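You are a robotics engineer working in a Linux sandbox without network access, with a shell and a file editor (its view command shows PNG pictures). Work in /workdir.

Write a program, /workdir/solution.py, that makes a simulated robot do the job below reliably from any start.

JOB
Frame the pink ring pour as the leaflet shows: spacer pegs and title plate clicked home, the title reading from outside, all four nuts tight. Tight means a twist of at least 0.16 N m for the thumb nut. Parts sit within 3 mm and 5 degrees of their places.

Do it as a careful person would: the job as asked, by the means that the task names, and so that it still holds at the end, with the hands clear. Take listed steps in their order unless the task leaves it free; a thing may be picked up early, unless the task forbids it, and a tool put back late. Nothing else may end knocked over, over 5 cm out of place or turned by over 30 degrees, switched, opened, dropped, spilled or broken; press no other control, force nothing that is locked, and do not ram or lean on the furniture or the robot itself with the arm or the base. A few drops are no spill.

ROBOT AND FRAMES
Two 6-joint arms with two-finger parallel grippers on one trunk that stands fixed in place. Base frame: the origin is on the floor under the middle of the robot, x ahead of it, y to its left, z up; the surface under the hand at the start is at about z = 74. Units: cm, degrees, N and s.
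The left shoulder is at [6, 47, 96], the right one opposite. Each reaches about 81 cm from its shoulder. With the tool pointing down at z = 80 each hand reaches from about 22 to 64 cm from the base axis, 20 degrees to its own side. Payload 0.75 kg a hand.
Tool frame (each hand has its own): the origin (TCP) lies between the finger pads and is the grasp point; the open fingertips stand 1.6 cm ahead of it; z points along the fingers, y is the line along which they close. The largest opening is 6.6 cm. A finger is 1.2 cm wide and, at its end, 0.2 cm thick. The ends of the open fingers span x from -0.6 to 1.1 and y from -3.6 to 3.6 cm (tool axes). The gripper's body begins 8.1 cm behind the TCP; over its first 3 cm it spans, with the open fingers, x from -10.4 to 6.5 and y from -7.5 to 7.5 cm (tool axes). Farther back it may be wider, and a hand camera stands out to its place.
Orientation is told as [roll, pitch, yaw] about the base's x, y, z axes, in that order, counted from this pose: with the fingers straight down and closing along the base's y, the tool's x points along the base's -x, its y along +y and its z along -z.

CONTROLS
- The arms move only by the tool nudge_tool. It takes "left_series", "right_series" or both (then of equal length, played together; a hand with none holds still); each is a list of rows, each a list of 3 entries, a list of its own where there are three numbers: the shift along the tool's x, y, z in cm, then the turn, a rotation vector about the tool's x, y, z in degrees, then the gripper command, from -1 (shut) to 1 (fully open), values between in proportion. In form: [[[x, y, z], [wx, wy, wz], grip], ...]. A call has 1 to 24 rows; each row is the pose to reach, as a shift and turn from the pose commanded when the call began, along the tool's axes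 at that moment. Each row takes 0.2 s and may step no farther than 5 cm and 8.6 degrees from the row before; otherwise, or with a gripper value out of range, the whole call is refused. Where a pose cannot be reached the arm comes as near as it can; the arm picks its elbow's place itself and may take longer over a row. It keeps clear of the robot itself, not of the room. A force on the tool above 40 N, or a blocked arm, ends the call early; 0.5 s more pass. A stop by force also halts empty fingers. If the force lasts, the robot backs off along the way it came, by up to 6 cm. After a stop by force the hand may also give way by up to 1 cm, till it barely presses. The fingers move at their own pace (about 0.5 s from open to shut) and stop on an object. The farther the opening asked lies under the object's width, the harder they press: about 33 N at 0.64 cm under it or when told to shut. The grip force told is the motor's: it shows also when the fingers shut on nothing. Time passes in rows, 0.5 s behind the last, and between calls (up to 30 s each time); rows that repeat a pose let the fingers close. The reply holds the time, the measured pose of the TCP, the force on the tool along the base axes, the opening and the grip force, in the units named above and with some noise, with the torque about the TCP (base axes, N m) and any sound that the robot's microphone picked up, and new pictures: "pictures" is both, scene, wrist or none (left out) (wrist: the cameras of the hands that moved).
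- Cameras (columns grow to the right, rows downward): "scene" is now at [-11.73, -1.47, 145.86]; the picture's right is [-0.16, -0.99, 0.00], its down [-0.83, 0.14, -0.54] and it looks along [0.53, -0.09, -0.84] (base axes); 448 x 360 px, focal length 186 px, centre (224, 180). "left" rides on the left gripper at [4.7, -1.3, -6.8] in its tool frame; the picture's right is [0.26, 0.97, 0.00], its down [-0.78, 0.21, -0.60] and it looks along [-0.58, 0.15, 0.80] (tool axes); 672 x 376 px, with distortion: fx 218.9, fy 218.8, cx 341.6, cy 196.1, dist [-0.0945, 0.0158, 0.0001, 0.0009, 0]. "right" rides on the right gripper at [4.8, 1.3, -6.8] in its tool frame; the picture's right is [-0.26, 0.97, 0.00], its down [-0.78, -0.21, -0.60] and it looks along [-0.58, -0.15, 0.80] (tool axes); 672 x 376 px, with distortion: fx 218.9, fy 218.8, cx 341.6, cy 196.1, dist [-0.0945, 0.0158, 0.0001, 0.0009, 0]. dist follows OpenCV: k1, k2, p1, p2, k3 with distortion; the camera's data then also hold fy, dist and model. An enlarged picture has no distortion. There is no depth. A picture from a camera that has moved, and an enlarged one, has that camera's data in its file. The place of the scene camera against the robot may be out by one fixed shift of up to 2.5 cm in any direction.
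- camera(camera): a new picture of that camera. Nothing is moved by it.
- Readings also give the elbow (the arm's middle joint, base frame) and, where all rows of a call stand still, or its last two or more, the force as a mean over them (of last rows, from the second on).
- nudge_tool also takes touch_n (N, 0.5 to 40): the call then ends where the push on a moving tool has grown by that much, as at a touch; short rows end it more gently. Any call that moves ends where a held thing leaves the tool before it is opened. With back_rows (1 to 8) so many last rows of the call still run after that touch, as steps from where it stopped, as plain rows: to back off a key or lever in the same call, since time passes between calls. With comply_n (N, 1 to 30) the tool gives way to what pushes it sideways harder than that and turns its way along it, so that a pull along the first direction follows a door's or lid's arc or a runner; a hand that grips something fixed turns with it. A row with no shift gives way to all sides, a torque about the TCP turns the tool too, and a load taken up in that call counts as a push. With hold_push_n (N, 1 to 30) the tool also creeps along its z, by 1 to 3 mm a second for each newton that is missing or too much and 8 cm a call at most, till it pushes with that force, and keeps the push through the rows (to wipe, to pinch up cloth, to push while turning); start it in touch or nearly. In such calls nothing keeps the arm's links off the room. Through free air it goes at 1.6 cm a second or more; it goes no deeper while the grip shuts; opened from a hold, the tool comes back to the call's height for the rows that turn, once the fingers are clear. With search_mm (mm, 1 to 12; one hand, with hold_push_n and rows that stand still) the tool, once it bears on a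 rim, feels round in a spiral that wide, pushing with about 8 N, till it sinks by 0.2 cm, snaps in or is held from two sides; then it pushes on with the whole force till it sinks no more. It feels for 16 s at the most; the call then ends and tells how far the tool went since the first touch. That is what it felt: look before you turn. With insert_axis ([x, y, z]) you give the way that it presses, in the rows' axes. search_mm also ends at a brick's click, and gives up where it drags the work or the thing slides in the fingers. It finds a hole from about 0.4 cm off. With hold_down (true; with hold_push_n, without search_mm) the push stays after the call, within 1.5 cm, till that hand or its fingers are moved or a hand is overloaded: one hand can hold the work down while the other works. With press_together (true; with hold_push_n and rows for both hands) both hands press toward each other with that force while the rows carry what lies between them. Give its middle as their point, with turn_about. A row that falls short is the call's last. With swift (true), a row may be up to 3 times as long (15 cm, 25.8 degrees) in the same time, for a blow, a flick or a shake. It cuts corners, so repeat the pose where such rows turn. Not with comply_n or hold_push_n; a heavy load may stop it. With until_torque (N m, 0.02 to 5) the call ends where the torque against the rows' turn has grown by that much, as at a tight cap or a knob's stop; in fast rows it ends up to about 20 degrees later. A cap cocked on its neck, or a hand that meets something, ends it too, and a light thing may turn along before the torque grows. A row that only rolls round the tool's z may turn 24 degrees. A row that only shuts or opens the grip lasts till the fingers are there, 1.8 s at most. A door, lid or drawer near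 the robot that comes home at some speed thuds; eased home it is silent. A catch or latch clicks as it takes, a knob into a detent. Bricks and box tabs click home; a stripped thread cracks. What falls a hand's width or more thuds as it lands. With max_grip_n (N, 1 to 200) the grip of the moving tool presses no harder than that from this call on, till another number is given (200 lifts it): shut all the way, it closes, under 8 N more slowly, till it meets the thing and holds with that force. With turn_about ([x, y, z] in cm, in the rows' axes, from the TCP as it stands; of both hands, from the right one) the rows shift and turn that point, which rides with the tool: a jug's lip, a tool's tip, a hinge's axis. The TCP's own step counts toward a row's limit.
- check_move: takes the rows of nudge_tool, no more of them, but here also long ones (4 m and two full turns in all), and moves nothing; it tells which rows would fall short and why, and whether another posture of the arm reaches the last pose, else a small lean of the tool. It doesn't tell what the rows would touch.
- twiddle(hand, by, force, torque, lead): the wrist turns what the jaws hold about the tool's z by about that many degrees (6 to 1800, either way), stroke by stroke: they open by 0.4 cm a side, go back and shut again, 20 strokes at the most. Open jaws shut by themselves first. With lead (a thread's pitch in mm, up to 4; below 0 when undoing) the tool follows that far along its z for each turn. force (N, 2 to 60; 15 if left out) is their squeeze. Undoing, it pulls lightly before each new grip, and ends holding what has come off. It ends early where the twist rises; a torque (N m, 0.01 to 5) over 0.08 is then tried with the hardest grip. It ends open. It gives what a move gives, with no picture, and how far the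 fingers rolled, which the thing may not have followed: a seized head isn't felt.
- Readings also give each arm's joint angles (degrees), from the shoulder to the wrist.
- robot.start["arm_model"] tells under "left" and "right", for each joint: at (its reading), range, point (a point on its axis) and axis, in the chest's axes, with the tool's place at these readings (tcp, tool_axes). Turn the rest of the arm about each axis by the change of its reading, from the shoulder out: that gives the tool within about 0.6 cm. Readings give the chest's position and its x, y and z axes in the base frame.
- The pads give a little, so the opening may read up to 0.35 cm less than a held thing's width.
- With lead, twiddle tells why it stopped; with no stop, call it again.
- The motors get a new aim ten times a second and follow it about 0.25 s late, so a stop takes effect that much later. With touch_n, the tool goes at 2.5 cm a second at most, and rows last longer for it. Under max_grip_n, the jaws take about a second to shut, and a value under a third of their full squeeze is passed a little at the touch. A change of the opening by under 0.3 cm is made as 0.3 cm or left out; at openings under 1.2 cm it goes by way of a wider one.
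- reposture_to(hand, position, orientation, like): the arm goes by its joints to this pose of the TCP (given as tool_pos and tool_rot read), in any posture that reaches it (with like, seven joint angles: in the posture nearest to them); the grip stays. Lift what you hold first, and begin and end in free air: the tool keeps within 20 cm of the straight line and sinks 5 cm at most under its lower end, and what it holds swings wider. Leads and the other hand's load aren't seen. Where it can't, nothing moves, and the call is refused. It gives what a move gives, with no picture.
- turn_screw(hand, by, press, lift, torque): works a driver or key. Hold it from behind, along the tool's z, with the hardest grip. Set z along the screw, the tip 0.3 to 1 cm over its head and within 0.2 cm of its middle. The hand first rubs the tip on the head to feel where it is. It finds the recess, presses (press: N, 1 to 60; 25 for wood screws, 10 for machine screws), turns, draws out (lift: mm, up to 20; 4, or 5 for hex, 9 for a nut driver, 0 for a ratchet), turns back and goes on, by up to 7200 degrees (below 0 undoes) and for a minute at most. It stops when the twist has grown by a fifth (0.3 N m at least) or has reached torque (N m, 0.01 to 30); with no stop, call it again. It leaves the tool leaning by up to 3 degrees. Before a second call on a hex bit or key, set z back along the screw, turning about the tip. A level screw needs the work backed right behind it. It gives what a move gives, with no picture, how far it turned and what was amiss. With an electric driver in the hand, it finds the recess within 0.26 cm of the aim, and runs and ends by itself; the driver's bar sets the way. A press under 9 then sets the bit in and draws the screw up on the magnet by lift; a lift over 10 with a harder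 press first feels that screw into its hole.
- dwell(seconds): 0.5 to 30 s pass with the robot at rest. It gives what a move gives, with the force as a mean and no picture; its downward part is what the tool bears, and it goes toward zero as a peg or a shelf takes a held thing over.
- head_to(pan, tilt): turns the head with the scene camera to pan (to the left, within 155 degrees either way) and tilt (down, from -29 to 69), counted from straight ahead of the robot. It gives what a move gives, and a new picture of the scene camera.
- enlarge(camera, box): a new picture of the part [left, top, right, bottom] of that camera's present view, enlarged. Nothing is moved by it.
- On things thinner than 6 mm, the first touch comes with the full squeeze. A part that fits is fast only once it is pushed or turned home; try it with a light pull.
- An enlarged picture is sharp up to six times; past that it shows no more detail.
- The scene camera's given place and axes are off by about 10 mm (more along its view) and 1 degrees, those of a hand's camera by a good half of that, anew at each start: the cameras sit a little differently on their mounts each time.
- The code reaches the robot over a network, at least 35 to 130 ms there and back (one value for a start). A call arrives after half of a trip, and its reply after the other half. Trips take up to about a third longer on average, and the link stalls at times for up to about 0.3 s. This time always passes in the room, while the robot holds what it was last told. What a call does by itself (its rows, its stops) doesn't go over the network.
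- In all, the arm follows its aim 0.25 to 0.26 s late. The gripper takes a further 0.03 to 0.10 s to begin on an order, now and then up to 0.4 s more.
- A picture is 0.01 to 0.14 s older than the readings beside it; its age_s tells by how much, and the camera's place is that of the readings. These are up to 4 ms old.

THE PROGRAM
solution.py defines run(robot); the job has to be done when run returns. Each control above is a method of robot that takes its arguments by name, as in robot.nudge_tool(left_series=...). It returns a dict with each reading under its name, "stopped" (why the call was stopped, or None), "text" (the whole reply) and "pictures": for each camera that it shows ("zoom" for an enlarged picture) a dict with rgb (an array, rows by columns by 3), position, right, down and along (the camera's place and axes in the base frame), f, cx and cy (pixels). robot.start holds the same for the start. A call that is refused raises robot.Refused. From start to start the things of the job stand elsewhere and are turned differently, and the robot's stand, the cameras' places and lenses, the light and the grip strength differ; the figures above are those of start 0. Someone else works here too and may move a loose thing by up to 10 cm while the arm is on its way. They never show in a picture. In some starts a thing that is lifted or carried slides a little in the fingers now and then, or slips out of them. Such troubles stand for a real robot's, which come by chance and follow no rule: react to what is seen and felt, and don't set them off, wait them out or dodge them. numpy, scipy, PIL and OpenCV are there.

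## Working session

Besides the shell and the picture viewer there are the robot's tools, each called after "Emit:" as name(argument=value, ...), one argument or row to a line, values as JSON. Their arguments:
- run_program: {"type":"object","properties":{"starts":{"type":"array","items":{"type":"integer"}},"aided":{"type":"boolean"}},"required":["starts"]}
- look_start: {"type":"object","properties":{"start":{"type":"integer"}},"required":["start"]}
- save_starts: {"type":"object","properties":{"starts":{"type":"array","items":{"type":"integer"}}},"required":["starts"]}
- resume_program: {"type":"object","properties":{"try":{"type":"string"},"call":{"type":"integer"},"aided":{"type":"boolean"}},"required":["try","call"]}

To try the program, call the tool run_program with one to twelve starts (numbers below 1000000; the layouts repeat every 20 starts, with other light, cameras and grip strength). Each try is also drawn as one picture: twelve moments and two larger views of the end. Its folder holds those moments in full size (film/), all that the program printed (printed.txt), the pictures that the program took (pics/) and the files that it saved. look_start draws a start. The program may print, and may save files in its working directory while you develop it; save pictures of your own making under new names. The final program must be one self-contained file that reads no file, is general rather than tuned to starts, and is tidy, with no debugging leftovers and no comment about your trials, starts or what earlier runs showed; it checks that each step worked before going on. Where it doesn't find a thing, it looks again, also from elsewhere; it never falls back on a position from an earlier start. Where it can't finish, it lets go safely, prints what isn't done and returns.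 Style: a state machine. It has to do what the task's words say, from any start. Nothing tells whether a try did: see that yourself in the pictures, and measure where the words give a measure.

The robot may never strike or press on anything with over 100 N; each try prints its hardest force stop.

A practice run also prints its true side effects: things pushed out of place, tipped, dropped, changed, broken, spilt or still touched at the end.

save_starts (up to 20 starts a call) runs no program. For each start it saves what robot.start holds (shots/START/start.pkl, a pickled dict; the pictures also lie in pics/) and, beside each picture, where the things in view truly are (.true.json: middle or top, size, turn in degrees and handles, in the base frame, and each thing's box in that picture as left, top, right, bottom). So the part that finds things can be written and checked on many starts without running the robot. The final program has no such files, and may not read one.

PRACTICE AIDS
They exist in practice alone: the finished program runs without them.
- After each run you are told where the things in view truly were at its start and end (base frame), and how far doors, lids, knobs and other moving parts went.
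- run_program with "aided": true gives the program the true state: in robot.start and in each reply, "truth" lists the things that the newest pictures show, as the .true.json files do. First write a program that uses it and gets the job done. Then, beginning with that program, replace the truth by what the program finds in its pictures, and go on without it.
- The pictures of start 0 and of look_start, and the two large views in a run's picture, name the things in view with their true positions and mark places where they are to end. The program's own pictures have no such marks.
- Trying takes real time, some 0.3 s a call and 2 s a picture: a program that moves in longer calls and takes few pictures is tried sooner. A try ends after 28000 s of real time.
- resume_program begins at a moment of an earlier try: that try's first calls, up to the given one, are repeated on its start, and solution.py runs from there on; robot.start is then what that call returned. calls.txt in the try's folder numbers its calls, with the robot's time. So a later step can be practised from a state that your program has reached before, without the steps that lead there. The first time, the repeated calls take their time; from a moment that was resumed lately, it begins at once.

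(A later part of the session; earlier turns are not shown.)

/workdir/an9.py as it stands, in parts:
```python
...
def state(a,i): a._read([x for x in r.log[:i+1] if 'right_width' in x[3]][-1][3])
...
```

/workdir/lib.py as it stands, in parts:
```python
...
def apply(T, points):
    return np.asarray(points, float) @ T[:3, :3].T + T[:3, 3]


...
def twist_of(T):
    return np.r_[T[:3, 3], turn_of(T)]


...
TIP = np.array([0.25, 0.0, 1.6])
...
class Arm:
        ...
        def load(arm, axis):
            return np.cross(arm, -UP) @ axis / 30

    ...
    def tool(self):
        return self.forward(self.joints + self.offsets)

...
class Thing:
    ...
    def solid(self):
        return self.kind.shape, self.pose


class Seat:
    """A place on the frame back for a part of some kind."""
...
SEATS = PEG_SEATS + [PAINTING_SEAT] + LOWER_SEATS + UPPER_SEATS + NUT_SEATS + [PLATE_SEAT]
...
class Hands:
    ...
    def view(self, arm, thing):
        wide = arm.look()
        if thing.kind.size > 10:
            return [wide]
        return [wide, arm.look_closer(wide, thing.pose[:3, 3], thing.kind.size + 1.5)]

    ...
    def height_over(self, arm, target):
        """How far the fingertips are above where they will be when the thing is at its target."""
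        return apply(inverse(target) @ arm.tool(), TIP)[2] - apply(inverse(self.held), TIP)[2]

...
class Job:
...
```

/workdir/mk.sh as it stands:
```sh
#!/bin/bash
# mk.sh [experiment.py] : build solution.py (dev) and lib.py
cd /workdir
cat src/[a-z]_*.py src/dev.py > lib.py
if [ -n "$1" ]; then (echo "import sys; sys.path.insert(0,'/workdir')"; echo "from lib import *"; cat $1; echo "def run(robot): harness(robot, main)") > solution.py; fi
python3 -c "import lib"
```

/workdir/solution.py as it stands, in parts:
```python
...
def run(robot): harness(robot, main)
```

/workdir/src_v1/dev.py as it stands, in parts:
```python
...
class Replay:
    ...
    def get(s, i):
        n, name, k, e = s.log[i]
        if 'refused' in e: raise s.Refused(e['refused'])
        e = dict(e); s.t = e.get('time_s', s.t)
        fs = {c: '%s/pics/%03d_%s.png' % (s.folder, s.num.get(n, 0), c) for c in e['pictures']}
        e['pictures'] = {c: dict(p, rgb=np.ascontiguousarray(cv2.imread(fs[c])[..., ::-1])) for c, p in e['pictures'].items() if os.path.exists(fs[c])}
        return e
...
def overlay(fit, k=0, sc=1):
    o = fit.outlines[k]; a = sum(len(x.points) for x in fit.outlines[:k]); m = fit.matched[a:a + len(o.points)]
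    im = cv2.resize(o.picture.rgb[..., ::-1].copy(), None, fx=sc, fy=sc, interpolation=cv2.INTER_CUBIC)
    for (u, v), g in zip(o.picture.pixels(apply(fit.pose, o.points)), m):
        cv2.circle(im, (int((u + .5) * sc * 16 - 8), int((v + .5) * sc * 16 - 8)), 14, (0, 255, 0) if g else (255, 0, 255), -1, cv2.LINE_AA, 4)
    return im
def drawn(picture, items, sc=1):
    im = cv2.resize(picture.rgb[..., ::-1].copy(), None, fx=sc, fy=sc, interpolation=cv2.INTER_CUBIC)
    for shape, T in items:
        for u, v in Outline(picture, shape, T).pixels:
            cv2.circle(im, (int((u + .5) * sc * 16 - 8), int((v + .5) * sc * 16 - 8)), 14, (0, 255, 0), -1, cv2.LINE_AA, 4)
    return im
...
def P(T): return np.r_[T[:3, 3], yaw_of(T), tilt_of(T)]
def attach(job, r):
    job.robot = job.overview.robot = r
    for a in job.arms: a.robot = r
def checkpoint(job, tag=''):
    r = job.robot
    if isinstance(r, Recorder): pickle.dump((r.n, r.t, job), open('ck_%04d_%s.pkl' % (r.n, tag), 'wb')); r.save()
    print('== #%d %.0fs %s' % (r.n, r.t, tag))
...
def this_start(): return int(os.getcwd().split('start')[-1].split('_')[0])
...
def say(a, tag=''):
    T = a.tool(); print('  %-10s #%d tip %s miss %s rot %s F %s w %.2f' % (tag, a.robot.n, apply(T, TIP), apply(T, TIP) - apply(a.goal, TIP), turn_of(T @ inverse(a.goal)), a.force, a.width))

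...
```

```bash
cd /workdir && cat src/h_*.py src/i_*.py
```

```text
# ---------------------------------------------------------------------------- taking and setting down

CARRY_HEIGHT = 85.5


class Way:
    """How an arm takes a thing and where it brings it: a tool pose, and the pose of the thing at the end."""

    def __init__(self, cost, arm, thing, width, pick, target):
        self.cost, self.arm, self.thing, self.width, self.pick, self.target = cost, arm, thing, width, pick, target


def cheapest(ways):
    return min(filter(None, ways), key=lambda way: way.cost, default=None)


class Hands:
    """The skills that all parts need: choosing a grip, taking a part, and bringing it over its place.

    One hand works at a time. `arm` is that one, `thing` what it holds, and `held` that thing's pose in the tool.
    `failures` are tool poses at which something went wrong, so that the next try is made in another way.
    """

    def __init__(self, arms, bench):
        self.arms, self.bench, self.arm = arms, bench, arms[0]
        self.thing, self.held, self.failures = None, None, []

    # choosing

    def doubt(self, T):
        """A cost for the failures at or near a tool pose."""
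        tip = T @ shift(*TIP)
        return sum(1 + 3 * (angle_between(T, F) < 35) for F in self.failures if distance(tip, F @ shift(*TIP)) < 2.5)

    def costs(self, arm, tools, width, thing):
        """The cost of each of some tool poses: awkward joints, and fingers close to other things."""
        costs, spare = np.array([arm.strain(T) for T in tools]), thing.kind.spare
        usable = np.flatnonzero(costs < np.inf)
        if len(usable):
            hand = np.r_[hand_points(width + spare), hand_points(width)[:12]]
            points = np.array([apply(tools[i], hand) for i in usable])
            gap = least_gap(points, self.bench.obstacles(thing), spare - 0.3)
            floor = least_gap(points, self.bench.ground(), 0.3)
            crowding = 12 * (spare - 0.3 - gap) ** 2 + 8 * (0.3 - floor)
            costs[usable] += np.where((gap < -0.15) | (floor < -0.05), np.inf, crowding)
            costs[usable] += [self.doubt(tools[i]) for i in usable]
        return costs

    def way(self, arm, thing, place, holds):
        """The best way for this arm to bring a thing to a place (None: only to take it), if there is one."""
        kind, best = thing.kind, None
        for own_cost, width, hold in sorted(holds, key=lambda hold: hold[0]):
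            limit = best.cost if best else np.inf
            if own_cost > limit:
                break
            picks = [thing.pose @ spin @ hold for spin in kind.turns]
            costs = self.costs(arm, picks, width, thing) + [angle_between(arm.goal, T) / 200 for T in picks]
            cost, pick, target = own_cost + costs.min(), picks[costs.argmin()], None
            if place is not None and cost < limit:
                costs = self.costs(arm, [shift(z=0.2) @ place @ spin @ hold for spin in kind.turns], width, thing)
                cost, target = cost + costs.min(), place @ kind.turns[costs.argmin()] @ hold @ inverse(pick) @ thing.pose
            if cost < limit:
                best = Way(cost, arm, thing, width, pick, target)
        return best

    def best_way(self, thing, place, holds):
        return cheapest(self.way(arm, thing, place, holds) for arm in self.arms)

    def best_spot(self, thing, place=None):
        """Where to put a thing down so that it is out of the way, and easily brought to a place from there."""
        kind, best = thing.kind, (np.inf, None)
        first = self.best_way(thing, None, kind.holds)
        if first is None:
            return best
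        arms = [first.arm] + ([] if place is None else [min(self.arms, key=lambda arm: arm.stretch(place @ holding(UP)))])

        def bother(T):
            return sum(np.hypot(*(T[:3, 3] - arm.shoulder)[:2]) ** 4 for arm in arms) / 50 ** 4 + distance(T, thing.pose) / 40

        for tried, spot in enumerate(sorted(self.bench.free_spots(thing), key=bother)[:40]):
            if tried >= 24 // len(kind.turns) + 2 and best[0] < 8:
                break
            there = self.best_way(thing, spot, kind.holds)
            onward = there and self.best_way(Thing(kind, spot), place, kind.mounting)
            if onward and max(there.cost, onward.cost) < best[0]:
                best = max(there.cost, onward.cost), spot
        return best

    # looking

    def use(self, arm):
        """Get the other arm out of the way."""
        self.arm = arm
        for other in self.arms:
            if other is not arm:
                other.park()

    def go(self, goal, height=CARRY_HEIGHT):
        self.arm.travel(goal, height if distance(self.arm.goal, goal) > 4 else 0, rest=3)

    def look_from(self, point, away, arms=None):
        """Bring a hand's camera to see a point, with the tool `away` from it."""
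        options = []
        for arm in arms or self.arms:
            outward = heading(point - arm.shoulder)
            for tilt in (0, 12, 24, 36):
                for spin in range(-90, 91, 30):
                    R = lean(outward, tilt) @ rot_z(outward + spin) @ TOOL_DOWN
                    T = pose(R, point - away * R[:, 2])
                    options.append((arm.strain(T) + tilt / 12 + self.doubt(T) + 2 * (arm is not self.arm), arm, T))
        cost, arm, T = min(options, key=lambda option: option[0])
        if cost == np.inf:
            raise Setback("no hand can look there")
        self.use(arm)
        self.go(T)
        return arm.look()

    def view(self, wide, thing):
        if not thing.kind.small:
            return [wide]
        return [wide, self.arm.look_closer(wide, thing.pose[:3, 3], thing.kind.size + 1.5)]

    # taking

    def fetch(self, thing, place, holds):
        """Take a thing so that it can be brought to a place. Gives its pose there, or None if no hand can do that."""
        way = self.best_way(thing, place, holds)
        for looks in range(3):
            if way is None:
                break
            self.use(way.arm)
            self.arm.set_opening(min(way.width + thing.kind.spare + 1, WIDEST))
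            self.go(way.pick @ shift(z=-6))
            fit = examine(thing, self.view(self.arm.look(), thing), self.bench.screens(thing))
            if fit.quality < 0.6:
                self.failures.append(way.pick)
                raise Setback(f"the {thing.kind.name} is not where it was seen")
            thing.pose = fit.pose
            before, way = way, self.best_way(thing, place, holds)
            if way and way.arm is before.arm and (looks == 2 or angle_between(before.pick, way.pick) < 20):
                self.arm.set_opening(way.width + thing.kind.spare)
                if angle_between(before.pick, way.pick) > 8:
                    self.go(way.pick @ shift(z=-4))
                self.grasp(way.pick, way.width, thing.kind.name)
                self.lift(thing, inverse(self.arm.tool()) @ thing.pose, shift(z=2) @ way.pick)
                return way.target
        return None

    def grasp(self, goal, width, name):
        arm = self.arm
        self.failures.append(goal)
        arm.move(goal @ shift(z=-1.7), 1.2, rest=2)
        if arm.line_up(goal, axis=-goal[:3, 2], tolerance=0.12, spin_tolerance=2) > 0.45:
            raise Setback(f"the fingers do not get down round the {name}")
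        arm.open_to(0)
        if abs(arm.width - width + 0.12) > 0.3:
            raise Setback(f"the fingers missed the {name}")
        self.failures.pop()

    def lift(self, thing, held, goal):
        self.thing, self.held = thing, held
        self.bench.loose.remove(thing)
        self.arm.move(goal, 0.9)

    def check_hold(self, view):
        """See how the thing sits in the fingers."""
        thing, kind = self.thing, self.thing.kind
        fit = Fit(view[-1:] if kind.small else view, kind.shape, thing.pose, kind.held, (12, 8, 5, 3, 3))
        if fit.quality < 0.65:
            fit = max(fit, examine(thing, view, (), 3 * np.array(kind.held)), key=lambda fit: fit.quality)
        if fit.quality < 0.5:
            raise Setback(f"the {kind.name} is not to be seen in the fingers")
        thing.pose, self.held = fit.pose, inverse(view[0].tool) @ fit.pose

    # bringing

    def carry(self, target, height):
        """Carry the thing to a height over its target. Gives the hand's view of it."""
        clear = CARRY_HEIGHT + (2.5 if self.thing.kind is PAINTINGS else 0)
        self.go(shift(z=height) @ target @ inverse(self.held), clear)
        self.thing.pose = self.arm.tool() @ self.held
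        return self.view(self.arm.look(), self.thing)

    def hover(self, place, height):
        """Carry the thing to above a place on the frame, and measure both afresh. Gives the true target and the view."""
        bench = self.bench
        for _ in range(2):
            expected = bench.back
            view = self.carry(expected @ place, height)
            bench.track_frame(view[0], [self.thing.solid()])
            if near(expected, bench.back, 1.5, 5):
                break
        self.check_hold(view if self.thing.kind.small else view + bench.overhead(self.arm, [self.thing.solid()]))
        return bench.seen_back @ place, view

    def height_over(self, target):
        """How far the fingertips are above where they will be when the thing is at its target."""
        return apply(self.arm.tool(), TIP)[2] - apply(target @ inverse(self.held), TIP)[2]

    def bring(self, target, height, step=0.5):
        """Move the held thing to a height over its target."""
        self.arm.move(shift(z=height) @ target @ inverse(self.held), step, rest=2)

    def line_up(self, target, height, point=(0, 0, 0), spin_tolerance=1.5):
        """Ease the held thing down to a height over its target, with one point of it right over its place."""
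        self.bring(target, max(self.height_over(target) - 0.35, height + 0.3))
        self.arm.line_up(shift(z=height) @ target @ inverse(self.held), apply(self.held, point),
                         spin_tolerance=spin_tolerance)

    def let_go(self):
        arm, spare = self.arm, self.thing.kind.spare
        self.thing = None
        if arm.brace.any():
            arm.push(np.zeros(3), rest=0)
        arm.open_to(arm.width + spare + 0.1)
        arm.withdraw()

    def set_down(self, target):
        thing = self.thing
        self.check_hold(self.carry(target, 1.4))
        self.line_up(target, 0.25, spin_tolerance=5)
        self.bring(target, -0.3, 0.25)
        self.let_go()
        thing.pose = target
        self.bench.loose.append(thing)

    def put_down(self):
        """Set the held thing on the nearest free spot that its present hold allows."""
        thing, arm = self.thing, self.arm
        for spot in sorted(self.bench.free_spots(thing), key=lambda T: distance(T, arm.goal) + 9 * arm.stretch(T @ holding(UP))):
            targets = [spot @ spin for spin in thing.kind.turns]
            costs = self.costs(arm, [shift(z=0.2) @ T @ inverse(self.held) for T in targets], arm.width, thing)
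            if costs.min() < 5:
                return self.set_down(targets[costs.argmin()])
        raise Setback(f"there is no room for the {thing.kind.name}")


# ---------------------------------------------------------------------------- turning the frame

class Turner:
    """The frame's far side is out of reach, so the frame is turned on the board by one of its mounted rails."""

    def __init__(self, hands):
        self.hands, self.bench = hands, hands.bench
        self.dead_ends = []  # places of seats to which no part could be brought

    def seat_cost(self, seat, back, fetching):
        """How awkward it is to fill a seat while the frame lies at `back`. `fetching` has each arm's cost for that."""
        best = np.inf
        for arm, fetch in zip(self.hands.arms, fetching):
            if arm.stretch(back @ seat.pose @ holding(UP)) < 6:
                tools = [(cost, back @ seat.pose @ spin @ hold) for cost, _, hold in seat.kind.mounting
                         for spin in seat.kind.turns]
                best = min(best, fetch + min(cost + arm.strain(T) + arm.stretch(T) for cost, T in tools))
        return best

    def fetching(self, kind):
        """What it costs each arm to get a part of some kind, at worst by way of the other arm."""
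        ways = [cheapest(self.hands.way(arm, thing, None, kind.mounting) for thing in self.bench.things(kind))
                for arm in self.hands.arms]
        return [min(way.cost / 2 if way else np.inf, 4 + kind.size / 8) for way in ways]

    def plan(self, seats):
        """The frame pose from which to fill the next of some seats, and that seat. A second one in reach counts too."""
        bench, options = self.bench, []
        fetching = {kind: self.fetching(kind) for kind in {seat.kind for seat in seats}}
        stations = [bench.station(yaw_of(bench.home) + yaw) for yaw in range(0, 360, 15)]
        stations += [bench.drawn_out(T, *way) for T in stations for way in ((130, 8), (-130, 8), (-100, 14))]
        for back in [bench.back] + (stations + [bench.home] if self.handles() else []):
            costs = np.array([self.seat_cost(seat, back, fetching[seat.kind]) for seat in seats])
            costs += [4 * sum(near(back @ seat.pose, T, 2.5, 15) for T in self.dead_ends) for seat in seats]
            swing = wrap(yaw_of(back) - yaw_of(bench.back))
            effort = 0 if back is bench.back else 2.5 + abs(swing) / 90 + 0.1 * (swing > 0) + distance(back, stations[0]) / 10
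            options.append((costs.min() + effort + np.minimum(np.sort(costs)[1:2], 4).sum() / 2, back, seats[costs.argmin()]))
        return min(options, key=lambda option: option[0])[1:]

    def handles(self):
        return [seat for seat in LOWER_SEATS + UPPER_SEATS if not self.bench.open_seats([seat])]

    def route(self, goal):
        """Poses of the frame, close together, from where it is to a goal."""
        start, poses = self.bench.back, []
        big_turn = angle_between(start, goal) > 10
        corners = [start] + ([self.bench.station(yaw_of(T)) for T in (start, goal)] if big_turn else []) + [goal]
        for a, b in zip(corners, corners[1:]):
            n = int(max(distance(a, b) / 0.7, angle_between(a, b) / 4)) + 1
            poses += [between(a, b, (i + 1) / n) for i in range(n)]
        return poses

    def in_the_way(self):
        """The things that the turning frame would hit, but for those that were looked for there in vain."""
        return [thing for thing in self.bench.loose if self.bench.sweep_gap(thing.kind, thing.pose) < 0.1
                and sum(distance(thing.pose, T @ shift(*TIP)) < 2.5 for T in self.hands.failures) < 2]

    def _best_grip(self, route):
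        """The arm and its hold, in the frame's axes, that get farthest along a route, and how far that is."""
        bench, best = self.bench, (-np.inf, None, None, 0)
        for seat in self.handles():
            if seat.kind is DRILLED_RAILS and not bench.open_seats([PLATE_SEAT]):
                holds = [hold for hold in seat.kind.holds if abs(apply(hold[2], TIP)[0]) > 4]
            else:
                holds = seat.kind.holds
            grips = [(cost, seat.pose @ spin @ hold) for cost, _, hold in holds for spin in seat.kind.turns]
            for arm in self.hands.arms:
                costs = self.hands.costs(arm, [bench.back @ grip for _, grip in grips], 2.4, Thing(seat.kind, None))
                for (own_cost, grip), cost in zip(grips, costs):
                    n = 0
                    while cost < np.inf and n < len(route) and arm.slack(route[n] @ grip) > 9:
                        n += 1
                    score = 0.6 * n + 4 * (n == len(route)) - cost - own_cost / 2
                    if n > 1 and score > best[0]:
                        best = score, arm, grip, n
        if best[1] is None:
            raise Setback("no hand can turn the frame")
        return best[1:]

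    def drag(self, goal):
        """Take the frame toward a goal, as far as one grip allows."""
        hands, bench, route = self.hands, self.bench, self.route(goal)
        arm, grip, count = self._best_grip(route)
        hands.use(arm)
        arm.set_opening(2.4 + LOWER_RAILS.spare)
        hands.go(bench.back @ grip @ shift(z=-4))
        expected = bench.back
        bench.track_frame(arm.look())
        if not near(expected, bench.back, 1.5, 5):
            return
        hands.grasp(bench.seen_back @ grip, 2.4, "rail")
        held = inverse(bench.back) @ arm.goal
        arm.follow([T @ held for T in route[:count]], rest=3)
        for nudges in range(3):
            bench.back = levelled(arm.tool() @ inverse(held), bench.home[2, 3])
            bench.track_frame(arm.look())
            pull = goal @ inverse(bench.back) @ arm.goal
            if count < len(route) or nudges == 2 or near(bench.back, goal, 0.6, 2.5) or arm.slack(pull) < 5:
                break
            arm.move(pull, 0.6, rest=3)
        arm.move(bench.back @ held, 0.6)
        arm.open_to(2.4 + LOWER_RAILS.spare)
        arm.withdraw(4)
        bench.track_frame(arm.look())
```

```bash
cd /workdir && cat src/j_*.py src/k_*.py
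```

```text
# ---------------------------------------------------------------------------- fitting the parts

TIGHT, SNUG, PITCH = 0.26, 0.1, 0.1  # N m, N m, cm for each turn


def edgewise(y, z, pitch, flip, width=WIDEST):
    """The tool pose that points at the picture's left edge and has its lower fingertip at (0, y, z)."""
    c, s = np.cos(np.radians(pitch)), np.sin(np.radians(pitch))
    along, across = np.array([0, -c, -s]), flip * np.array([0, -s, c])
    R = np.stack([np.cross(across, along), across, along], 1)
    return pose(R, np.array([0, y, z]) - R @ (TIP - [0, flip * width / 2, 0]))


def propped(angle):
    """The picture with its left edge raised, and the rim of its right edge against the pegs' cones."""
    return shift(0, -5.45, 0) @ twist([0, 0, 0, angle, 0, 0]) @ shift(0, 5.55, 0)


class Fitter:
    """Puts each kind of part on its seat and makes it fast. `fast` tells whether the last one clicked or got tight."""

    def __init__(self, hands):
        self.hands, self.bench = hands, hands.bench
        self.fast, self.flip = False, 1

    def insert(self, place):
        """Bring the held part into its place on the frame. Tells whether it went in; if so, it has been let go."""
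        self.fast = False
        skills = {PEGS: self._insert_peg, PLATES: self._insert_plate, NUTS: self._start_nut, PAINTINGS: self._insert_painting}
        return skills.get(self.hands.thing.kind, self._insert_rail)(place)

    def measure(self, seat, wide):
        """Where the part on a seat is, in that seat's axes, as seen by a hand. None if it is not there."""
        hands, bench, kind = self.hands, self.bench, seat.kind
        thing = Thing(kind, bench.back @ seat.pose)
        bench.track_frame(wide, [thing.solid()])
        place = thing.pose = bench.seen_back @ seat.pose
        view = hands.view(wide, thing)
        if kind.small or kind is PAINTINGS:
            fit = examine(thing, view, bench.screens())
        else:
            view += bench.overhead(hands.arm, [thing.solid()])
            fits = [Fit(view, kind.shape, shift(z=z) @ place, (0.1, 0.1, 0.3, 1, 2, 0.5), others=bench.screens())
                    for z in (0, 1.3)]
            fit = max(fits, key=lambda fit: fit.quality)
        if fit.quality < 0.5:
            return None
        return min((inverse(place) @ fit.pose @ spin for spin in kind.turns), key=lambda T: abs(yaw_of(T)))

    # pegs and plate

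    def _click(self, point):
        """Push harder and harder, until the part snaps in."""
        arm = self.hands.arm
        arm.heard.clear()
        for force in (5, 10, 14, 18, 22, 26):
            arm.push(-force * UP, point)
            self.fast = "snap" in " ".join(arm.heard)
            if self.fast:
                break

    def _push_in(self, target, pins):
        """Feel the pins, whose tips are at a point of the held part, into their holes and click them home."""
        hands = self.hands
        hands.line_up(target, 1.05, pins)
        hands.bring(target, 0.4, 0.25)
        hands.arm.wiggle(0.15)
        self._click(apply(hands.held, pins))
        if self.fast or hands.height_over(target) < 0.4:
            hands.let_go()
            return True
        hands.arm.push(np.zeros(3), rest=0)
        return False

    def _insert_peg(self, place):
        return self._push_in(self.hands.hover(place, 1.9)[0], (0, 0, -1.5))

    def _insert_plate(self, place):
        """The rail has play on its studs, so its holes are measured on their own."""
        hands, seat = self.hands, LOWER_SEATS[0].pose
        _, view = hands.hover(place, 2.4)
        rail = Fit(view, LOWER_RAIL[:1] + PLATE_HOLES, self.bench.seen_back @ seat, (0.05, 0.05, 0.01, 0.05, 0.05, 0.2),
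                   (8, 5, 3, 3), [hands.thing.solid()])
        return self._push_in(rail.pose @ inverse(seat) @ place, (0, 0, -1.1))

    def _best_tool(self, tools, width, kind):
        """Choose an arm and one of some tool poses, each given with a cost of its own. Gives its index."""
        hands = self.hands
        costs = np.array([hands.costs(arm, [T for _, T in tools], width, Thing(kind, None)) + [cost for cost, _ in tools]
                          + 2 * (arm is not hands.arm) for arm in hands.arms])
        if costs.min() == np.inf:
            raise Setback(f"no hand reaches the {kind.name} on the frame")
        arm, index = np.unravel_index(costs.argmin(), costs.shape)
        hands.use(hands.arms[arm])
        return index

    def press_plate(self, seen):
        """Press the plate home with the shut fingertips."""
        tools = [(abs(tilt) / 8, seen @ holding((0, 0, abs(tilt) / 100), spin, tilt))
                 for spin in range(0, 360, 30) for tilt in (-24, -12, 0, 12, 24)]
        goal, arm = tools[self._best_tool(tools, 0, PLATES)][1], self.hands.arm
        arm.set_opening(0)
        self.hands.go(shift(z=2) @ goal)
        arm.line_up(shift(z=0.25) @ goal)
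        arm.move(shift(z=-0.3) @ goal, 0.25, rest=2)
        self._click(TIP)
        arm.push(np.zeros(3), rest=0)
        arm.set_opening(3)
        arm.withdraw(7)

    # rails

    def _insert_rail(self, place):
        """Thread the rail onto its studs, and slide it down bearing outward, so that the laps pass each other."""
        hands = self.hands
        lap = hands.thing.kind.shape[1].low[2]
        top = STUD_TOP - lap
        target, _ = hands.hover(place, top + 1.3)
        hands.line_up(target, top + 0.25, (0, 0, lap), 0.25)
        hands.bring(target, top - 0.7, 0.2)
        if hands.height_over(target) > top - 0.3:
            return False
        target = shift(*self.bench.back[:3, :3] @ place[:3, 3] / 100) @ target
        height, wiggles = hands.height_over(target), 0
        while height > 0.15 and wiggles < 4:
            before = height
            hands.bring(target, max(height - 0.6, -0.4), 0.2)
            if hands.height_over(target) > max(before - 0.25, 0.15):
                hands.arm.wiggle(0.25 + 0.08 * wiggles)
            height = hands.height_over(target)
            wiggles += height > before - 0.25
        if height < 0.45:
            hands.let_go()
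        return height < 0.45

    # nuts

    def _start_nut(self, place):
        """Set the nut on its stud, and give it a first half turn."""
        hands, arm = self.hands, self.hands.arm
        target, _ = hands.hover(place, 2.3)
        hands.line_up(target, 1.35, (0, 0, -1.2))
        hands.bring(target, 0.45, 0.2)
        if hands.height_over(target) > 0.7:
            arm.wiggle(0.25)
        if hands.height_over(target) > 0.9:
            return False
        hold, room = inverse(target) @ arm.goal, 155 - arm.side * arm.joints[5]
        arm.follow([target @ flat(0, 0, -PITCH * angle / 360, -angle) @ hold for angle in np.arange(0, min(room, 200), 8)], 1)
        hands.let_go()
        return True

    def tighten(self, seat, height):
        """Run a nut down stroke by stroke, fast while it is high, and turn it slowly once it is snug."""
        place = self.bench.seen_back @ seat.pose
        tools = [(0, place @ flat(0, 0, max(height - 0.1, 0.15), yaw) @ NUT_GRIP) for yaw in range(0, 360, 45)]
        goal, arm = tools[self._best_tool(tools, 2.0, NUTS)][1], self.hands.arm
        goal = goal @ flat(0, 0, 0, -arm.side * arm.joints_for(goal)[5])
        arm.set_opening(2.0 + NUTS.spare)
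        self.hands.go(shift(z=2.2) @ goal)
        self.hands.grasp(goal, 2.0, NUTS.name)
        snug, torque = False, TIGHT
        for stroke in range(16):
            sink = np.clip((inverse(place) @ arm.tool() @ inverse(NUT_GRIP))[2, 3] - max(height - 0.2, 0.1), 0, 0.15)
            if snug:
                self.fast = arm.roll(70, 0, 3, until_torque=torque)
                snug, torque = False, max(torque - 0.03, 0.2)
            else:
                room = 152 - arm.side * arm.joints[5]
                snug = arm.roll(room, sink, 23 if height > 0.35 else 8, until_torque=SNUG)
                height -= PITCH * room / 360
            arm.open_to(2.0 + NUTS.spare)
            if self.fast:
                break
            arm.roll(-max(arm.side * arm.joints[5] - 60, 1) if snug else -152 - arm.side * arm.joints[5])
            arm.open_to(0)
            if abs(arm.width - 1.85) > 0.3:
                raise Setback("the fingers lost the thumb nut")
        arm.open_to(2.0 + NUTS.spare)
        arm.withdraw()

    # the picture

    def take_painting(self, thing):
        """The picture is wider than the hand opens, so the left hand takes it by its edge, from the side."""
        hands, arm = self.hands, self.hands.arms[0]
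        arm.set_opening(WIDEST)
        fit = examine(thing, [hands.look_from(apply(thing.pose, (0, 2, 1.8)), 12, [arm])], ())
        if fit.quality < 0.6:
            hands.failures.append(arm.goal)
            raise Setback("the picture is not where it was seen")
        T = thing.pose = levelled(fit.pose, fit.pose[2, 3])
        flip = self.flip = max((1, -1), key=lambda side: arm.slack(T @ edgewise(5.2, -0.9, 20, side)))
        arm.travel(T @ edgewise(9.8, 1.6, 21, flip), CARRY_HEIGHT + 2.5, rest=2)
        arm.line_up(T @ edgewise(9.2, -0.85, 20, flip), TIP - [0, flip * WIDEST / 2, 0], tolerance=0.2, spin_tolerance=3)
        arm.move(T @ edgewise(5.2, -0.9, 20, flip), 0.8, rest=2)
        for width in (5.2, 3.8, 2.6, 0):
            arm.open_to(width)
        if abs(arm.width - 1.75) > 0.4:
            raise Setback("the fingers missed the picture")
        hands.lift(thing, inverse(edgewise(4.85, 0.9, 0, flip, 0)), shift(z=4.8) @ arm.goal)

    def _insert_painting(self, place):
        target, _ = self.hands.hover(place @ propped(19), 4.4)
        self.hands.line_up(target, 1.3, (0, -5.55, 0), 0.8)
        self.lay_painting(target @ inverse(propped(19)))
        return True

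    def lay_painting(self, place):
        """Set the picture's right edge down, lower its left edge, and draw the lower finger out from under it."""
        hands, arm = self.hands, self.hands.arm
        hands.bring(place @ propped(19), 0, 0.3)
        lower, higher = (apply(place @ propped(angle), (0, 5.5, 0.9)) for angle in (12, 19))
        arm.move(shift(*lower - higher) @ arm.goal, 0.3, rest=2)
        hands.thing = None
        for width in (2.4, 3.2, 4.2, 5.4, WIDEST):
            arm.open_to(width)
        arm.move(place @ edgewise(6.2, -0.3, 23, self.flip), 0.3, rest=2)
        for y, z, pitch, step in ((7.2, -0.4, 26, 0.4), (8.6, -0.3, 33, 0.4), (9.6, 6.2, 33, 1.5)):
            arm.move(place @ edgewise(y, z, pitch, self.flip), step)

    def nudge_painting(self, seen):
        """Push the edge that stands out most to its place, so that the picture drops over the cones."""
        place, pushes = self.bench.seen_back @ PAINTING_SEAT.pose, []
        for side in (flat(0, 0, 0, yaw) for yaw in range(0, 360, 90)):
            for point in ((7.6, -4.5, 0), (7.6, 0, 0), (7.6, 4.5, 0)):
                excess, _, rise = apply(inverse(place @ side) @ seen @ side, point) - point
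                pushes += [(abs(tilt) / 12 + abs(point[1]) / 20 - 12 * excess, excess, place @ side,
                            holding((7.75, point[1], max(rise, 0) + 0.9), spin, tilt))
                           for spin in (-90, 90) for tilt in (-24, -12, 0, 12, 24)]
        _, excess, side, touch = pushes[self._best_tool([(cost, side @ touch) for cost, _, side, touch in pushes], 0, PLATES)]
        arm, start = self.hands.arm, side @ shift(excess + 0.7) @ touch
        arm.set_opening(0)
        self.hands.go(shift(z=3) @ start)
        arm.line_up(start, tolerance=0.15, spin_tolerance=4)
        arm.move(side @ shift(-0.15) @ touch, 0.15, rest=3)
        arm.move(side @ shift(0.6) @ touch, 0.4)
        arm.withdraw()


# ---------------------------------------------------------------------------- the state machine

class Job:
    """Each state is a method that does one step, checks it, and returns the next state."""

    MOST_STEPS, MOST_SETBACKS = 400, 40

    def __init__(self, robot):
        self.robot, self.overview = robot, Overview(robot)
        self.arms = Arm(robot, "left"), Arm(robot, "right")
        self.bench = self.hands = self.turner = self.fitter = None
        self.seat = None  # the seat that is being filled
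        self.place = None  # where on the frame the held part is to go
        self.placed = False  # whether a part lies on the seat, not yet found to be fast
        self.seen = None  # how that part was last seen, in the seat's axes
        self.origin = None  # where the picture was taken from
        self.station = None  # where the frame is being brought
        self.steps = self.setbacks = self.tries = self.searches = 0

    def run(self, state):
        while state and self.steps < self.MOST_STEPS and self.setbacks < self.MOST_SETBACKS:
            state = self.step(state)
        self.finish()

    def step(self, state):
        self.steps += 1
        try:
            return state()
        except (Setback, self.robot.Refused) as setback:
            print(f"{state.__name__}: {setback}")
            self.setbacks += 1
            return self.recover if self.bench else self.prepare

    # getting ready

    def prepare(self):
        """Find the frame back, and learn from it where the hands truly are."""
        for arm in self.arms:
            arm.resync()
            arm.park()
        pan, tilt = HEAD_AIMS[self.setbacks % len(HEAD_AIMS)]
        self.robot.head_to(pan=pan, tilt=tilt)
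        first = self.overview.find_back()
        calibration = Calibration(self.arms, first)
        for arm in self.arms:
            used = calibration.learn(arm)
            arm.park()
            if used < 5:
                raise Setback(f"the {arm.name} hand hardly sees the frame back")
        last = self.overview.find_back()
        if np.linalg.norm(np.subtract(*self.overview.wide.pixels([first[:3, 3], last[:3, 3]]))) > 0.6:
            raise Setback("the frame back has moved")
        self.bench = Bench(self.overview, calibration.back, last)
        self.hands = Hands(self.arms, self.bench)
        self.turner, self.fitter = Turner(self.hands), Fitter(self.hands)
        return self.survey

    def survey(self):
        for arm in self.arms:
            arm.park()
        self.bench.survey()
        return self.choose

    def search(self):
        """A part is missing: look again with the head, and then over the whole board with the hands."""
        bench, self.searches = self.bench, self.searches + 1
        if self.searches > 4:
            return None
        self.survey()
        for y in (36, 24, 12, 0, -12, -24, -36):
            if not self.missing():
                break
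            point = apply(bench.board, (-12 + 4 * (self.searches % 3), y, 0))
            for thing in bench.spot_things([self.hands.look_from(point, 14)]):
                if thing.kind in self.missing() or all(distance(thing.pose, known.pose) > 3 for known in bench.loose):
                    bench.loose.append(thing)
        return self.choose

    # deciding

    def due(self):
        """The open seats of the leaflet's present step."""
        return next(filter(None, map(self.bench.open_seats, STEPS)), [])

    def missing(self):
        return {seat.kind for seat in self.due() if not self.bench.things(seat.kind)}

    def choose(self):
        self.tries = 0
        if self.missing():
            return self.search
        if PAINTING_SEAT in self.due():
            self.seat = PAINTING_SEAT
            return self.take_painting
        if self.due():
            self.station, self.seat = self.turner.plan(self.due())
            return self.take if self.station is self.bench.back else self.make_room
        self.station = self.bench.home
        return None if near(self.bench.back, self.station, 1.5, 6) else self.turn_frame

    # moving the frame and the parts about

    def make_room(self):
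        """Put aside what the turning frame would hit."""
        self.survey()
        for thing in self.turner.in_the_way():
            _, spot = self.hands.best_spot(thing)
            if spot is not None:
                return self.shift_to(thing, spot, self.make_room)
        return self.turn_frame

    def turn_frame(self):
        self.tries += 1
        if self.tries > 6:
            self.turner.dead_ends.append(self.station @ self.seat.pose)
            raise Setback("the frame does not get to where it is wanted")
        self.turner.drag(self.station)
        return self.choose if near(self.bench.back, self.station, 1.2, 6) else self.turn_frame

    def relay(self):
        """No hand can bring a part to the seat from where it lies, so one is first put where a hand can."""
        place = self.bench.back @ self.seat.pose
        options = [(*self.hands.best_spot(thing, place), thing) for thing in self.bench.things(self.seat.kind)]
        _, spot, thing = min(options, key=lambda option: option[0])
        if spot is None:
            self.turner.dead_ends.append(place)
            raise Setback(f"no {thing.kind.name} can be brought to its seat")
        return self.shift_to(thing, spot, self.take)

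    def shift_to(self, thing, spot, then):
        target = self.hands.fetch(thing, spot, thing.kind.holds)
        if target is None:
            self.hands.failures.append(thing.pose @ holding((0, 0, 0)))
            raise Setback(f"the {thing.kind.name} cannot be put aside")
        self.hands.set_down(target)
        return then

    # filling a seat

    def take(self):
        hands, kind = self.hands, self.seat.kind
        place = self.bench.back @ self.seat.pose
        way = cheapest(hands.best_way(thing, place, kind.mounting) for thing in self.bench.things(kind))
        if way is None:
            return self.relay
        target = hands.fetch(way.thing, place, kind.mounting)
        if target is None:
            return self.choose
        self.place, self.tries = inverse(self.bench.back) @ target, 0
        return self.insert

    def take_painting(self):
        thing = self.bench.things(PAINTINGS)[0]
        self.fitter.take_painting(thing)
        self.place, self.origin = self.seat.pose, thing.pose
        return self.insert

    def insert(self):
        self.placed, self.tries = True, self.tries + 1
        if self.fitter.insert(self.place):
            self.tries = 0
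            return self.verify
        if self.tries < 3:
            return self.insert
        self.hands.failures.append(self.hands.arm.goal)
        raise Setback(f"the {self.seat.kind.name} does not go in")

    def verify(self):
        """Look at the seat, and tell from what is seen and what was felt whether it is done."""
        hands, bench, seat, kind = self.hands, self.bench, self.seat, self.seat.kind
        middle = (bench.back @ seat.pose)[:3, 3]
        in_view = self.tries == 0 and kind is not PAINTINGS and distance(hands.arm.goal, pose(None, middle)) < 9
        wide = hands.arm.look() if in_view else hands.look_from(middle, 7 if kind.small else 13)
        self.seen, self.tries = self.fitter.measure(seat, wide), self.tries + 1
        if self.seen is None and self.tries < 3:
            hands.failures.append(hands.arm.goal)
            return self.verify
        if self.seen is None:
            self.placed = False
            raise Setback(f"the {kind.name} is not on its seat")
        off, height, tilt = distance(self.seen, np.eye(4)), self.seen[2, 3], tilt_of(self.seen)
        if kind.small:
            done = self.fitter.fast and off < 0.4 and height < 0.35
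        else:
            done = off < 0.3 and height < 0.4 and (kind is not PAINTINGS or angle_between(self.seen, np.eye(4)) < 2.5)
        if done:
            bench.fill(seat)
            self.placed, self.searches = False, 0
            return self.choose
        if self.tries < 8 and (kind is PAINTINGS or kind in (NUTS, PLATES) and off < 0.4 and tilt < 15):
            return self.fasten
        self.placed = False
        bench.loose.append(Thing(kind, bench.seen_back @ seat.pose @ self.seen))
        return None if kind is PAINTINGS else self.take

    def fasten(self):
        seen = self.bench.seen_back @ self.seat.pose @ self.seen
        if self.seat.kind is NUTS:
            self.fitter.tighten(self.seat, self.seen[2, 3])
        elif self.seat.kind is PLATES:
            self.fitter.press_plate(seen)
        else:
            self.fitter.nudge_painting(seen)
        return self.verify

    # setbacks and the end

    def recover(self):
        """Get the hand clear and empty, and find out how things stand."""
        self.empty_hand()
        return self.verify if self.placed else self.survey

    def empty_hand(self):
        hands, arm = self.hands, self.hands.arm
        if hands.thing is None or arm.width < 0.8:
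            hands.thing = None
            if arm.tool()[2, 3] < CARRY_HEIGHT - 2:
                arm.open_to(WIDEST if tilt_of(arm.goal) < 125 else arm.width + 0.8)
                arm.withdraw()
            arm.resync()
            return
        self.placed = False
        arm.move(shift(z=4) @ arm.goal, 0.8, rest=2)
        arm.resync()
        if hands.thing.kind is PAINTINGS:
            hands.carry(self.origin @ propped(19), 1.5)
            self.fitter.lay_painting(shift(z=-0.4) @ self.origin)
        else:
            hands.put_down()

    def finish(self):
        for _ in range(3):
            try:
                if self.bench:
                    self.empty_hand()
                for arm in self.arms:
                    arm.park()
                break
            except (Setback, self.robot.Refused) as setback:
                print(f"finish: {setback}")
        undone = [seat.kind.name for seat in (self.bench.open_seats(SEATS) if self.bench else SEATS)]
        print("Not done: " + ", ".join(undone) + "." if undone else "The picture is framed.")


def run(robot):
    job = Job(robot)
    job.run(job.prepare)
```

```bash
cd /workdir && cat >> src/dev.py <<'EOF'
def seat_numbered(i): return SEATS[i]
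Seat.__reduce__=lambda s:(seat_numbered,(SEATS.index(s),))
NOW={'r':None,'draw':True}
def _n(): return NOW['r'].n if NOW['r'] is not None else -1
def _keepfit(fit,tag):
    if NOW['draw'] and fit.outlines and isinstance(NOW['r'],Recorder):
        ims=[overlay(fit,k) for k in range(len(fit.outlines))]
        for k,im in enumerate(ims): cv2.imwrite('f_%04d_%s%d.jpg'%(_n(),tag,k),im)
def _wrap(owner,name,after):
    f=getattr(owner,name) if not isinstance(owner,dict) else owner[name]
    def g(*a,**k):
        t=time.process_time(); res=f(*a,**k); after(res,time.process_time()-t,*a,**k); return res
    g.__name__=name
    if isinstance(owner,dict): owner[name]=g
    else: setattr(owner,name,g)
def _ex(fit,t,thing,view,*a,**k):
    print('  examine %s #%d q %.2f %s (was %s) %.1fs'%(thing.kind.name,_n(),fit.quality,P(fit.pose),P(thing.pose),t)); _keepfit(fit,'ex')
def _tf(fit,t,b,*a,**k):
    print('  frame #%d q %.2f %s %.1fs'%(_n(),fit.quality,P(fit.pose),t))
    if fit.quality<0.8: _keepfit(fit,'fr')
def _ch(res,t,h,view):
    print('  held #%d %s w %.2f'%(_n(),twist_of(h.held),h.arm.width))
    if NOW['draw'] and isinstance(NOW['r'],Recorder):
        for k,v in enumerate(view[-1:] if h.thing.kind.small else view): cv2.imwrite('f_%04d_held%d.jpg'%(_n(),k),drawn(v,[h.thing.solid()]))
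def _me(res,t,f,seat,wide): print('  measured #%d %s %s fast %s'%(_n(),seat.kind.name,None if res is None else P(res),f.fast))
def _sv(res,t,b):
    print('  survey %.1fs'%t,'; '.join('%s %s'%(x.kind.name,P(x.pose)[[0,1,3]].round(1)) for x in b.loose))
def _pl(res,t,tu,seats): print('  plan %.1fs back %s seat %d stay %s'%(t,P(res[0]),SEATS.index(res[1]),res[0] is tu.bench.back))
def _gr(res,t,h,goal,width,name): say(h.arm,'grasp '+h.arm.name)
def _lu(res,t,h,target,height,*a,**k): say(h.arm,'lineup %.2f'%h.height_over(target))
def _br(res,t,h,target,height,*a,**k): print('    bring #%d h %.2f -> %.2f F %s'%(_n(),height,h.height_over(target),h.arm.force))
def _ro(res,t,a,angle,*b,**k): print('    roll #%d %.0f j6 %.0f z %.2f w %.2f %s'%(_n(),angle,a.joints[5],a.tool()[2,3],a.width,a.stopped or ''))
def _bs(res,t,h,thing,place=None): print('  best_spot %.1fs %s %.2f %s'%(t,thing.kind.name,res[0],None if res[1] is None else P(res[1])))
def _bg(res,t,tu,route): print('  grip %.1fs %s %s n %d/%d'%(t,res[0].name,apply(res[1],TIP),res[2],len(route)))
def _cl(res,t,c,arm): print('  learned %s %d offsets %s back %s'%(arm.name,res,arm.offsets,P(c.back)))
_wrap(globals(),'examine',_ex); _wrap(Bench,'track_frame',_tf); _wrap(Hands,'check_hold',_ch); _wrap(Fitter,'measure',_me); _wrap(Bench,'survey',_sv)
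_wrap(Turner,'plan',_pl); _wrap(Hands,'grasp',_gr); _wrap(Hands,'line_up',_lu); _wrap(Hands,'bring',_br); _wrap(Arm,'roll',_ro); _wrap(Hands,'best_spot',_bs)
_wrap(Turner,'_best_grip',_bg); _wrap(Calibration,'learn',_cl)
class Stop(Exception): pass
_step=Job.step
def _dev_step(job,state):
    NOW['r']=job.robot; job.state_name=state.__name__
    checkpoint(job,state.__name__)
    if NOW.get('stop') and NOW['stop'](job,state.__name__): raise Stop()
    return _step(job,state)
Job.step=_dev_step
def go(r,stop=None):
    """Run the job from the start, or from the checkpoint whose readings match robot.start."""
    NOW['stop']=stop; NOW['r']=r; t=r.start.get('time_s',0); job=None; state='prepare'
    if t>0:
        for f in sorted(glob.glob('/workdir/runs/%s_start%d/ck_*.pkl'%(NOW.get('from','*'),this_start())))[::-1]:
            try: n,tt,j=pickle.load(open(f,'rb'))
            except Exception: continue
            if abs(tt-t)<0.051 and abs(j.arms[0].width-r.start['left_width'])<0.03:
                job=j; attach(job,r); r.n=n; r.log[0]=(n,)+r.log[0][1:]; state=job.state_name; print('resumed from',f); break
        assert job, 'no checkpoint at %s'%t
    else: job=Job(r)
    try: job.run(getattr(job,state))
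    except Stop: print('stopped')
    print('END steps %d setbacks %d t %.0f filled %d'%(job.steps,job.setbacks,r.t,len(job.bench.filled) if job.bench else 0))
    print('END steps %d setbacks %d t %.0f filled %d'%(job.steps,job.setbacks,r.t,len(job.bench.filled) if job.bench else 0),file=sys.__stdout__)
    return job
EOF
cat > x1.py <<'EOF'
def main(r): go(r)
EOF
./mk.sh x1.py && cat solution.py && python3 -m pyflakes lib.py 2>/dev/null | head; ls runs | tail -3; du -sh runs; df -h /workdir | tail -1
```

```text
import sys; sys.path.insert(0,'/workdir')
from lib import *
def main(r): go(r)
def run(robot): harness(robot, main)
031_start8
032_start8
033_start8
946M	runs
/dev/vda        252G  2.4G   79G   3% /
```

Emit:
run_program(
  starts=[8,2,0,6],
)

```text
start 8: the program ran to its end; ended at 1906 s after 1181 calls; force stops 17, the hardest at 54 N; side effects: none; picture: runs/034_start8/film.png
truly, at the start (base frame, cm): frame back middle [46.8, 4.0, 77.0], turned -90.0 degrees; pink ring pour middle [49.7, 27.5, 77.9], turned -90.0 degrees; drilled rail middle [48.8, -23.2, 76.0], turned -180.0 degrees; plain rail middle [48.8, -12.0, 76.0], turned -180.0 degrees; plain rail middle [48.8, -17.6, 76.0], turned -180.0 degrees; plain rail middle [48.8, -28.8, 76.0], turned -180.0 degrees; spacer peg middle [38.8, 40.3, 75.9], turned 105.0 degrees; spacer peg middle [29.3, 35.3, 75.9], turned -41.0 degrees; spacer peg middle [33.0, 42.8, 75.3], turned 115.0 degrees; spacer peg middle [32.2, 28.5, 75.9], turned -66.0 degrees; thumb nut middle [31.4, -6.6, 75.2], turned -82.0 degrees; thumb nut middle [40.1, -35.0, 74.9], turned 0.0 degrees; thumb nut middle [30.7, -34.9, 74.9], turned 126.0 degrees; thumb nut middle [29.5, -26.8, 75.2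], turned 148.0 degrees; title plate middle [31.3, 11.2, 75.1], turned 88.0 degrees; framing work board middle [45.0, 4.0, 75.5], turned -90.0 degrees
truly, at the end (base frame, cm): frame back middle [42.3, -4.0, 77.0], turned -25.0 degrees; pink ring pour middle [42.3, -4.0, 77.4], turned -25.0 degrees; drilled rail middle [38.2, -13.0, 77.1], turned -25.0 degrees; plain rail middle [46.5, 4.9, 77.1], turned -25.0 degrees; plain rail middle [33.5, 0.1, 77.2], turned 65.0 degrees; plain rail middle [51.3, -8.2, 77.1], turned 65.0 degrees; thumb nut middle [29.3, -8.8, 79.3], turned -53.0 degrees; thumb nut middle [37.5, 9.0, 79.1], turned -13.0 degrees; thumb nut middle [30.7, -35.0, 74.6], turned 119.0 degrees; thumb nut middle [47.1, -17.0, 79.4], turned 28.0 degrees; title plate middle [31.4, 11.2, 75.1], turned 88.0 degrees
END steps 163 setbacks 40 t 1906 filled 10

start 2: the program ran to its end; ended at 793 s after 530 calls; force stops 0; side effects: none; picture: runs/034_start2/film.png
truly, at the start (base frame, cm): frame back middle [46.8, -6.0, 77.0], turned -90.0 degrees; pink ring pour middle [49.7, 17.5, 77.9], turned -90.0 degrees; drilled rail middle [48.8, -33.2, 76.0], turned -180.0 degrees; plain rail middle [48.8, -22.0, 76.0], turned -180.0 degrees; plain rail middle [48.8, -27.6, 76.0], turned -180.0 degrees; plain rail middle [48.8, -38.8, 76.0], turned -180.0 degrees; spacer peg middle [30.8, 6.7, 75.9], turned -129.0 degrees; spacer peg middle [42.0, 32.3, 75.3], turned 30.0 degrees; spacer peg middle [30.8, 16.7, 75.9], turned 145.0 degrees; spacer peg middle [34.4, 21.7, 75.8], turned -53.0 degrees; thumb nut middle [30.0, -20.0, 75.2], turned 71.0 degrees; thumb nut middle [46.1, -45.3, 74.6], turned -128.0 degrees; thumb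 nut middle [31.7, -13.2, 75.2], turned -54.0 degrees; thumb nut middle [31.0, -45.3, 74.6], turned 6.0 degrees; title plate middle [30.6, -1.7, 75.1], turned -98.0 degrees; framing work board middle [45.0, -6.0, 75.5], turned -90.0 degrees
truly, at the end (base frame, cm): frame back middle [52.7, -5.4, 77.1], turned 143.0 degrees; pink ring pour middle [52.7, -5.4, 77.4], turned 143.0 degrees; drilled rail middle [58.6, 2.4, 77.0], turned 143.0 degrees; plain rail middle [48.6, -24.0, 76.0], turned 168.0 degrees; plain rail middle [48.7, -27.9, 76.0], turned 178.0 degrees; plain rail middle [48.8, -38.8, 76.0], turned -180.0 degrees; thumb nut middle [30.0, -20.0, 75.2], turned 71.0 degrees; thumb nut middle [46.1, -45.3, 74.6], turned -128.0 degrees; thumb nut middle [31.7, -13.2, 75.2], turned -54.0 degrees; thumb nut middle [31.0, -45.3, 74.6], turned 6.0 degrees; title plate middle [30.5, -1.7, 75.1], turned -99.0 degrees
END steps 116 setbacks 40 t 793 filled 6

start 0: the program ran to its end; ended at 2525 s after 1563 calls; force stops 0; side effects: none; picture: runs/034_start0/film.png
truly, at the start (base frame, cm): frame back middle [46.8, -11.0, 77.0], turned -90.0 degrees; pink ring pour middle [49.8, 12.5, 77.9], turned -90.0 degrees; drilled rail middle [48.8, -49.9, 75.9], turned 172.0 degrees; plain rail middle [48.7, -27.0, 76.0], turned 180.0 degrees; plain rail middle [48.7, -32.6, 76.0], turned 180.0 degrees; plain rail middle [48.7, -43.8, 76.0], turned 180.0 degrees; spacer peg middle [37.8, 23.2, 75.9], turned 96.0 degrees; spacer peg middle [31.6, 27.6, 75.3], turned -103.0 degrees; spacer peg middle [30.9, 5.4, 75.9], turned -122.0 degrees; spacer peg middle [31.8, 0.9, 75.9], turned -92.0 degrees; thumb nut middle [28.8, -32.0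, 75.2], turned 134.0 degrees; thumb nut middle [28.9, -25.2, 75.2], turned 63.0 degrees; thumb nut middle [34.0, -49.7, 74.9], turned -66.0 degrees; thumb nut middle [30.2, -49.6, 75.0], turned -162.0 degrees; title plate middle [31.0, -18.4, 75.1], turned 66.0 degrees; framing work board middle [45.0, -11.0, 75.5], turned -90.0 degrees
truly, at the end (base frame, cm): frame back middle [45.3, -8.1, 77.0], turned -16.0 degrees; pink ring pour middle [45.3, -8.1, 77.4], turned -16.0 degrees; drilled rail middle [42.5, -17.5, 77.1], turned -16.0 degrees; plain rail middle [48.0, 1.4, 77.1], turned -16.0 degrees; plain rail middle [35.8, -5.3, 77.1], turned 74.0 degrees; plain rail middle [54.7, -10.7, 77.1], turned 74.0 degrees; spacer peg middle [50.5, -5.2, 76.3], turned -175.0 degrees; spacer peg middle [42.4, -2.8, 76.3], turned -90.0 degrees; spacer peg middle [40.0, -11.0, 76.3], turned -51.0 degrees; spacer peg middle [48.2, -13.3, 76.3], turned -20.0 degrees; thumb nut middle [38.6, 4.0, 79.1], turned -119.0 degrees; thumb nut middle [33.1, -14.8, 79.1], turned -129.0 degrees; thumb nut middle [52.0, -20.2, 79.2], turned -161.0 degrees; title plate middle [28.1, -14.1, 75.1], turned 79.0 degrees
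END steps 220 setbacks 40 t 2525 filled 12

start 6: the program ran to its end; ended at 2147 s after 1273 calls; force stops 0; side effects: none; picture: runs/034_start6/film.png
truly, at the start (base frame, cm): frame back middle [51.3, -8.1, 77.0], turned -90.0 degrees; pink ring pour middle [54.2, 15.4, 77.9], turned -90.0 degrees; drilled rail middle [46.1, -35.4, 76.0], turned -179.0 degrees; plain rail middle [48.3, -24.1, 76.0], turned 176.0 degrees; plain rail middle [53.2, -29.7, 76.0], turned 180.0 degrees; plain rail middle [53.2, -40.9, 76.0], turned 180.0 degrees; spacer peg middle [38.6, 20.1, 75.8], turned 8.0 degrees; spacer peg middle [34.3, 15.7, 75.9], turned -158.0 degrees; spacer peg middle [46.4, 27.7, 75.9], turned -68.0 degrees; spacer peg middle [41.2, 7.6, 76.4], turned 90.0 degrees; thumb nut middle [37.7, -13.8, 75.2], turned -165.0 degrees; thumb nut middle [50.3, -49.6, 74.6], turned -160.0 degrees; thumb nut middle [35.3, -19.0, 75.2], turned -155.0 degrees; thumb nut middle [45.6, -49.6, 74.6], turned -136.0 degrees; title plate middle [33.8, 0.0, 75.1], turned 97.0 degrees; framing work board middle [49.5, -8.1, 75.5], turned -90.0 degrees
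truly, at the end (base frame, cm): frame back middle [52.4, -4.3, 77.0], turned -1.0 degrees; pink ring pour middle [52.5, -4.3, 77.4], turned -1.0 degrees; drilled rail middle [52.3, -14.2, 77.1], turned -1.0 degrees; plain rail middle [52.6, 5.5, 77.1], turned -1.0 degrees; plain rail middle [42.6, -4.2, 77.2], turned 89.0 degrees; plain rail middle [62.2, -4.5, 77.2], turned 89.0 degrees; thumb nut middle [42.5, -14.0, 79.4], turned -90.0 degrees; thumb nut middle [42.7, 5.6, 79.1], turned 95.0 degrees; thumb nut middle [34.8, -15.3, 75.2], turned -158.0 degrees; title plate middle [34.0, 3.7, 75.1], turned 95.0 degrees
END steps 223 setbacks 40 t 2147 filled 11
```

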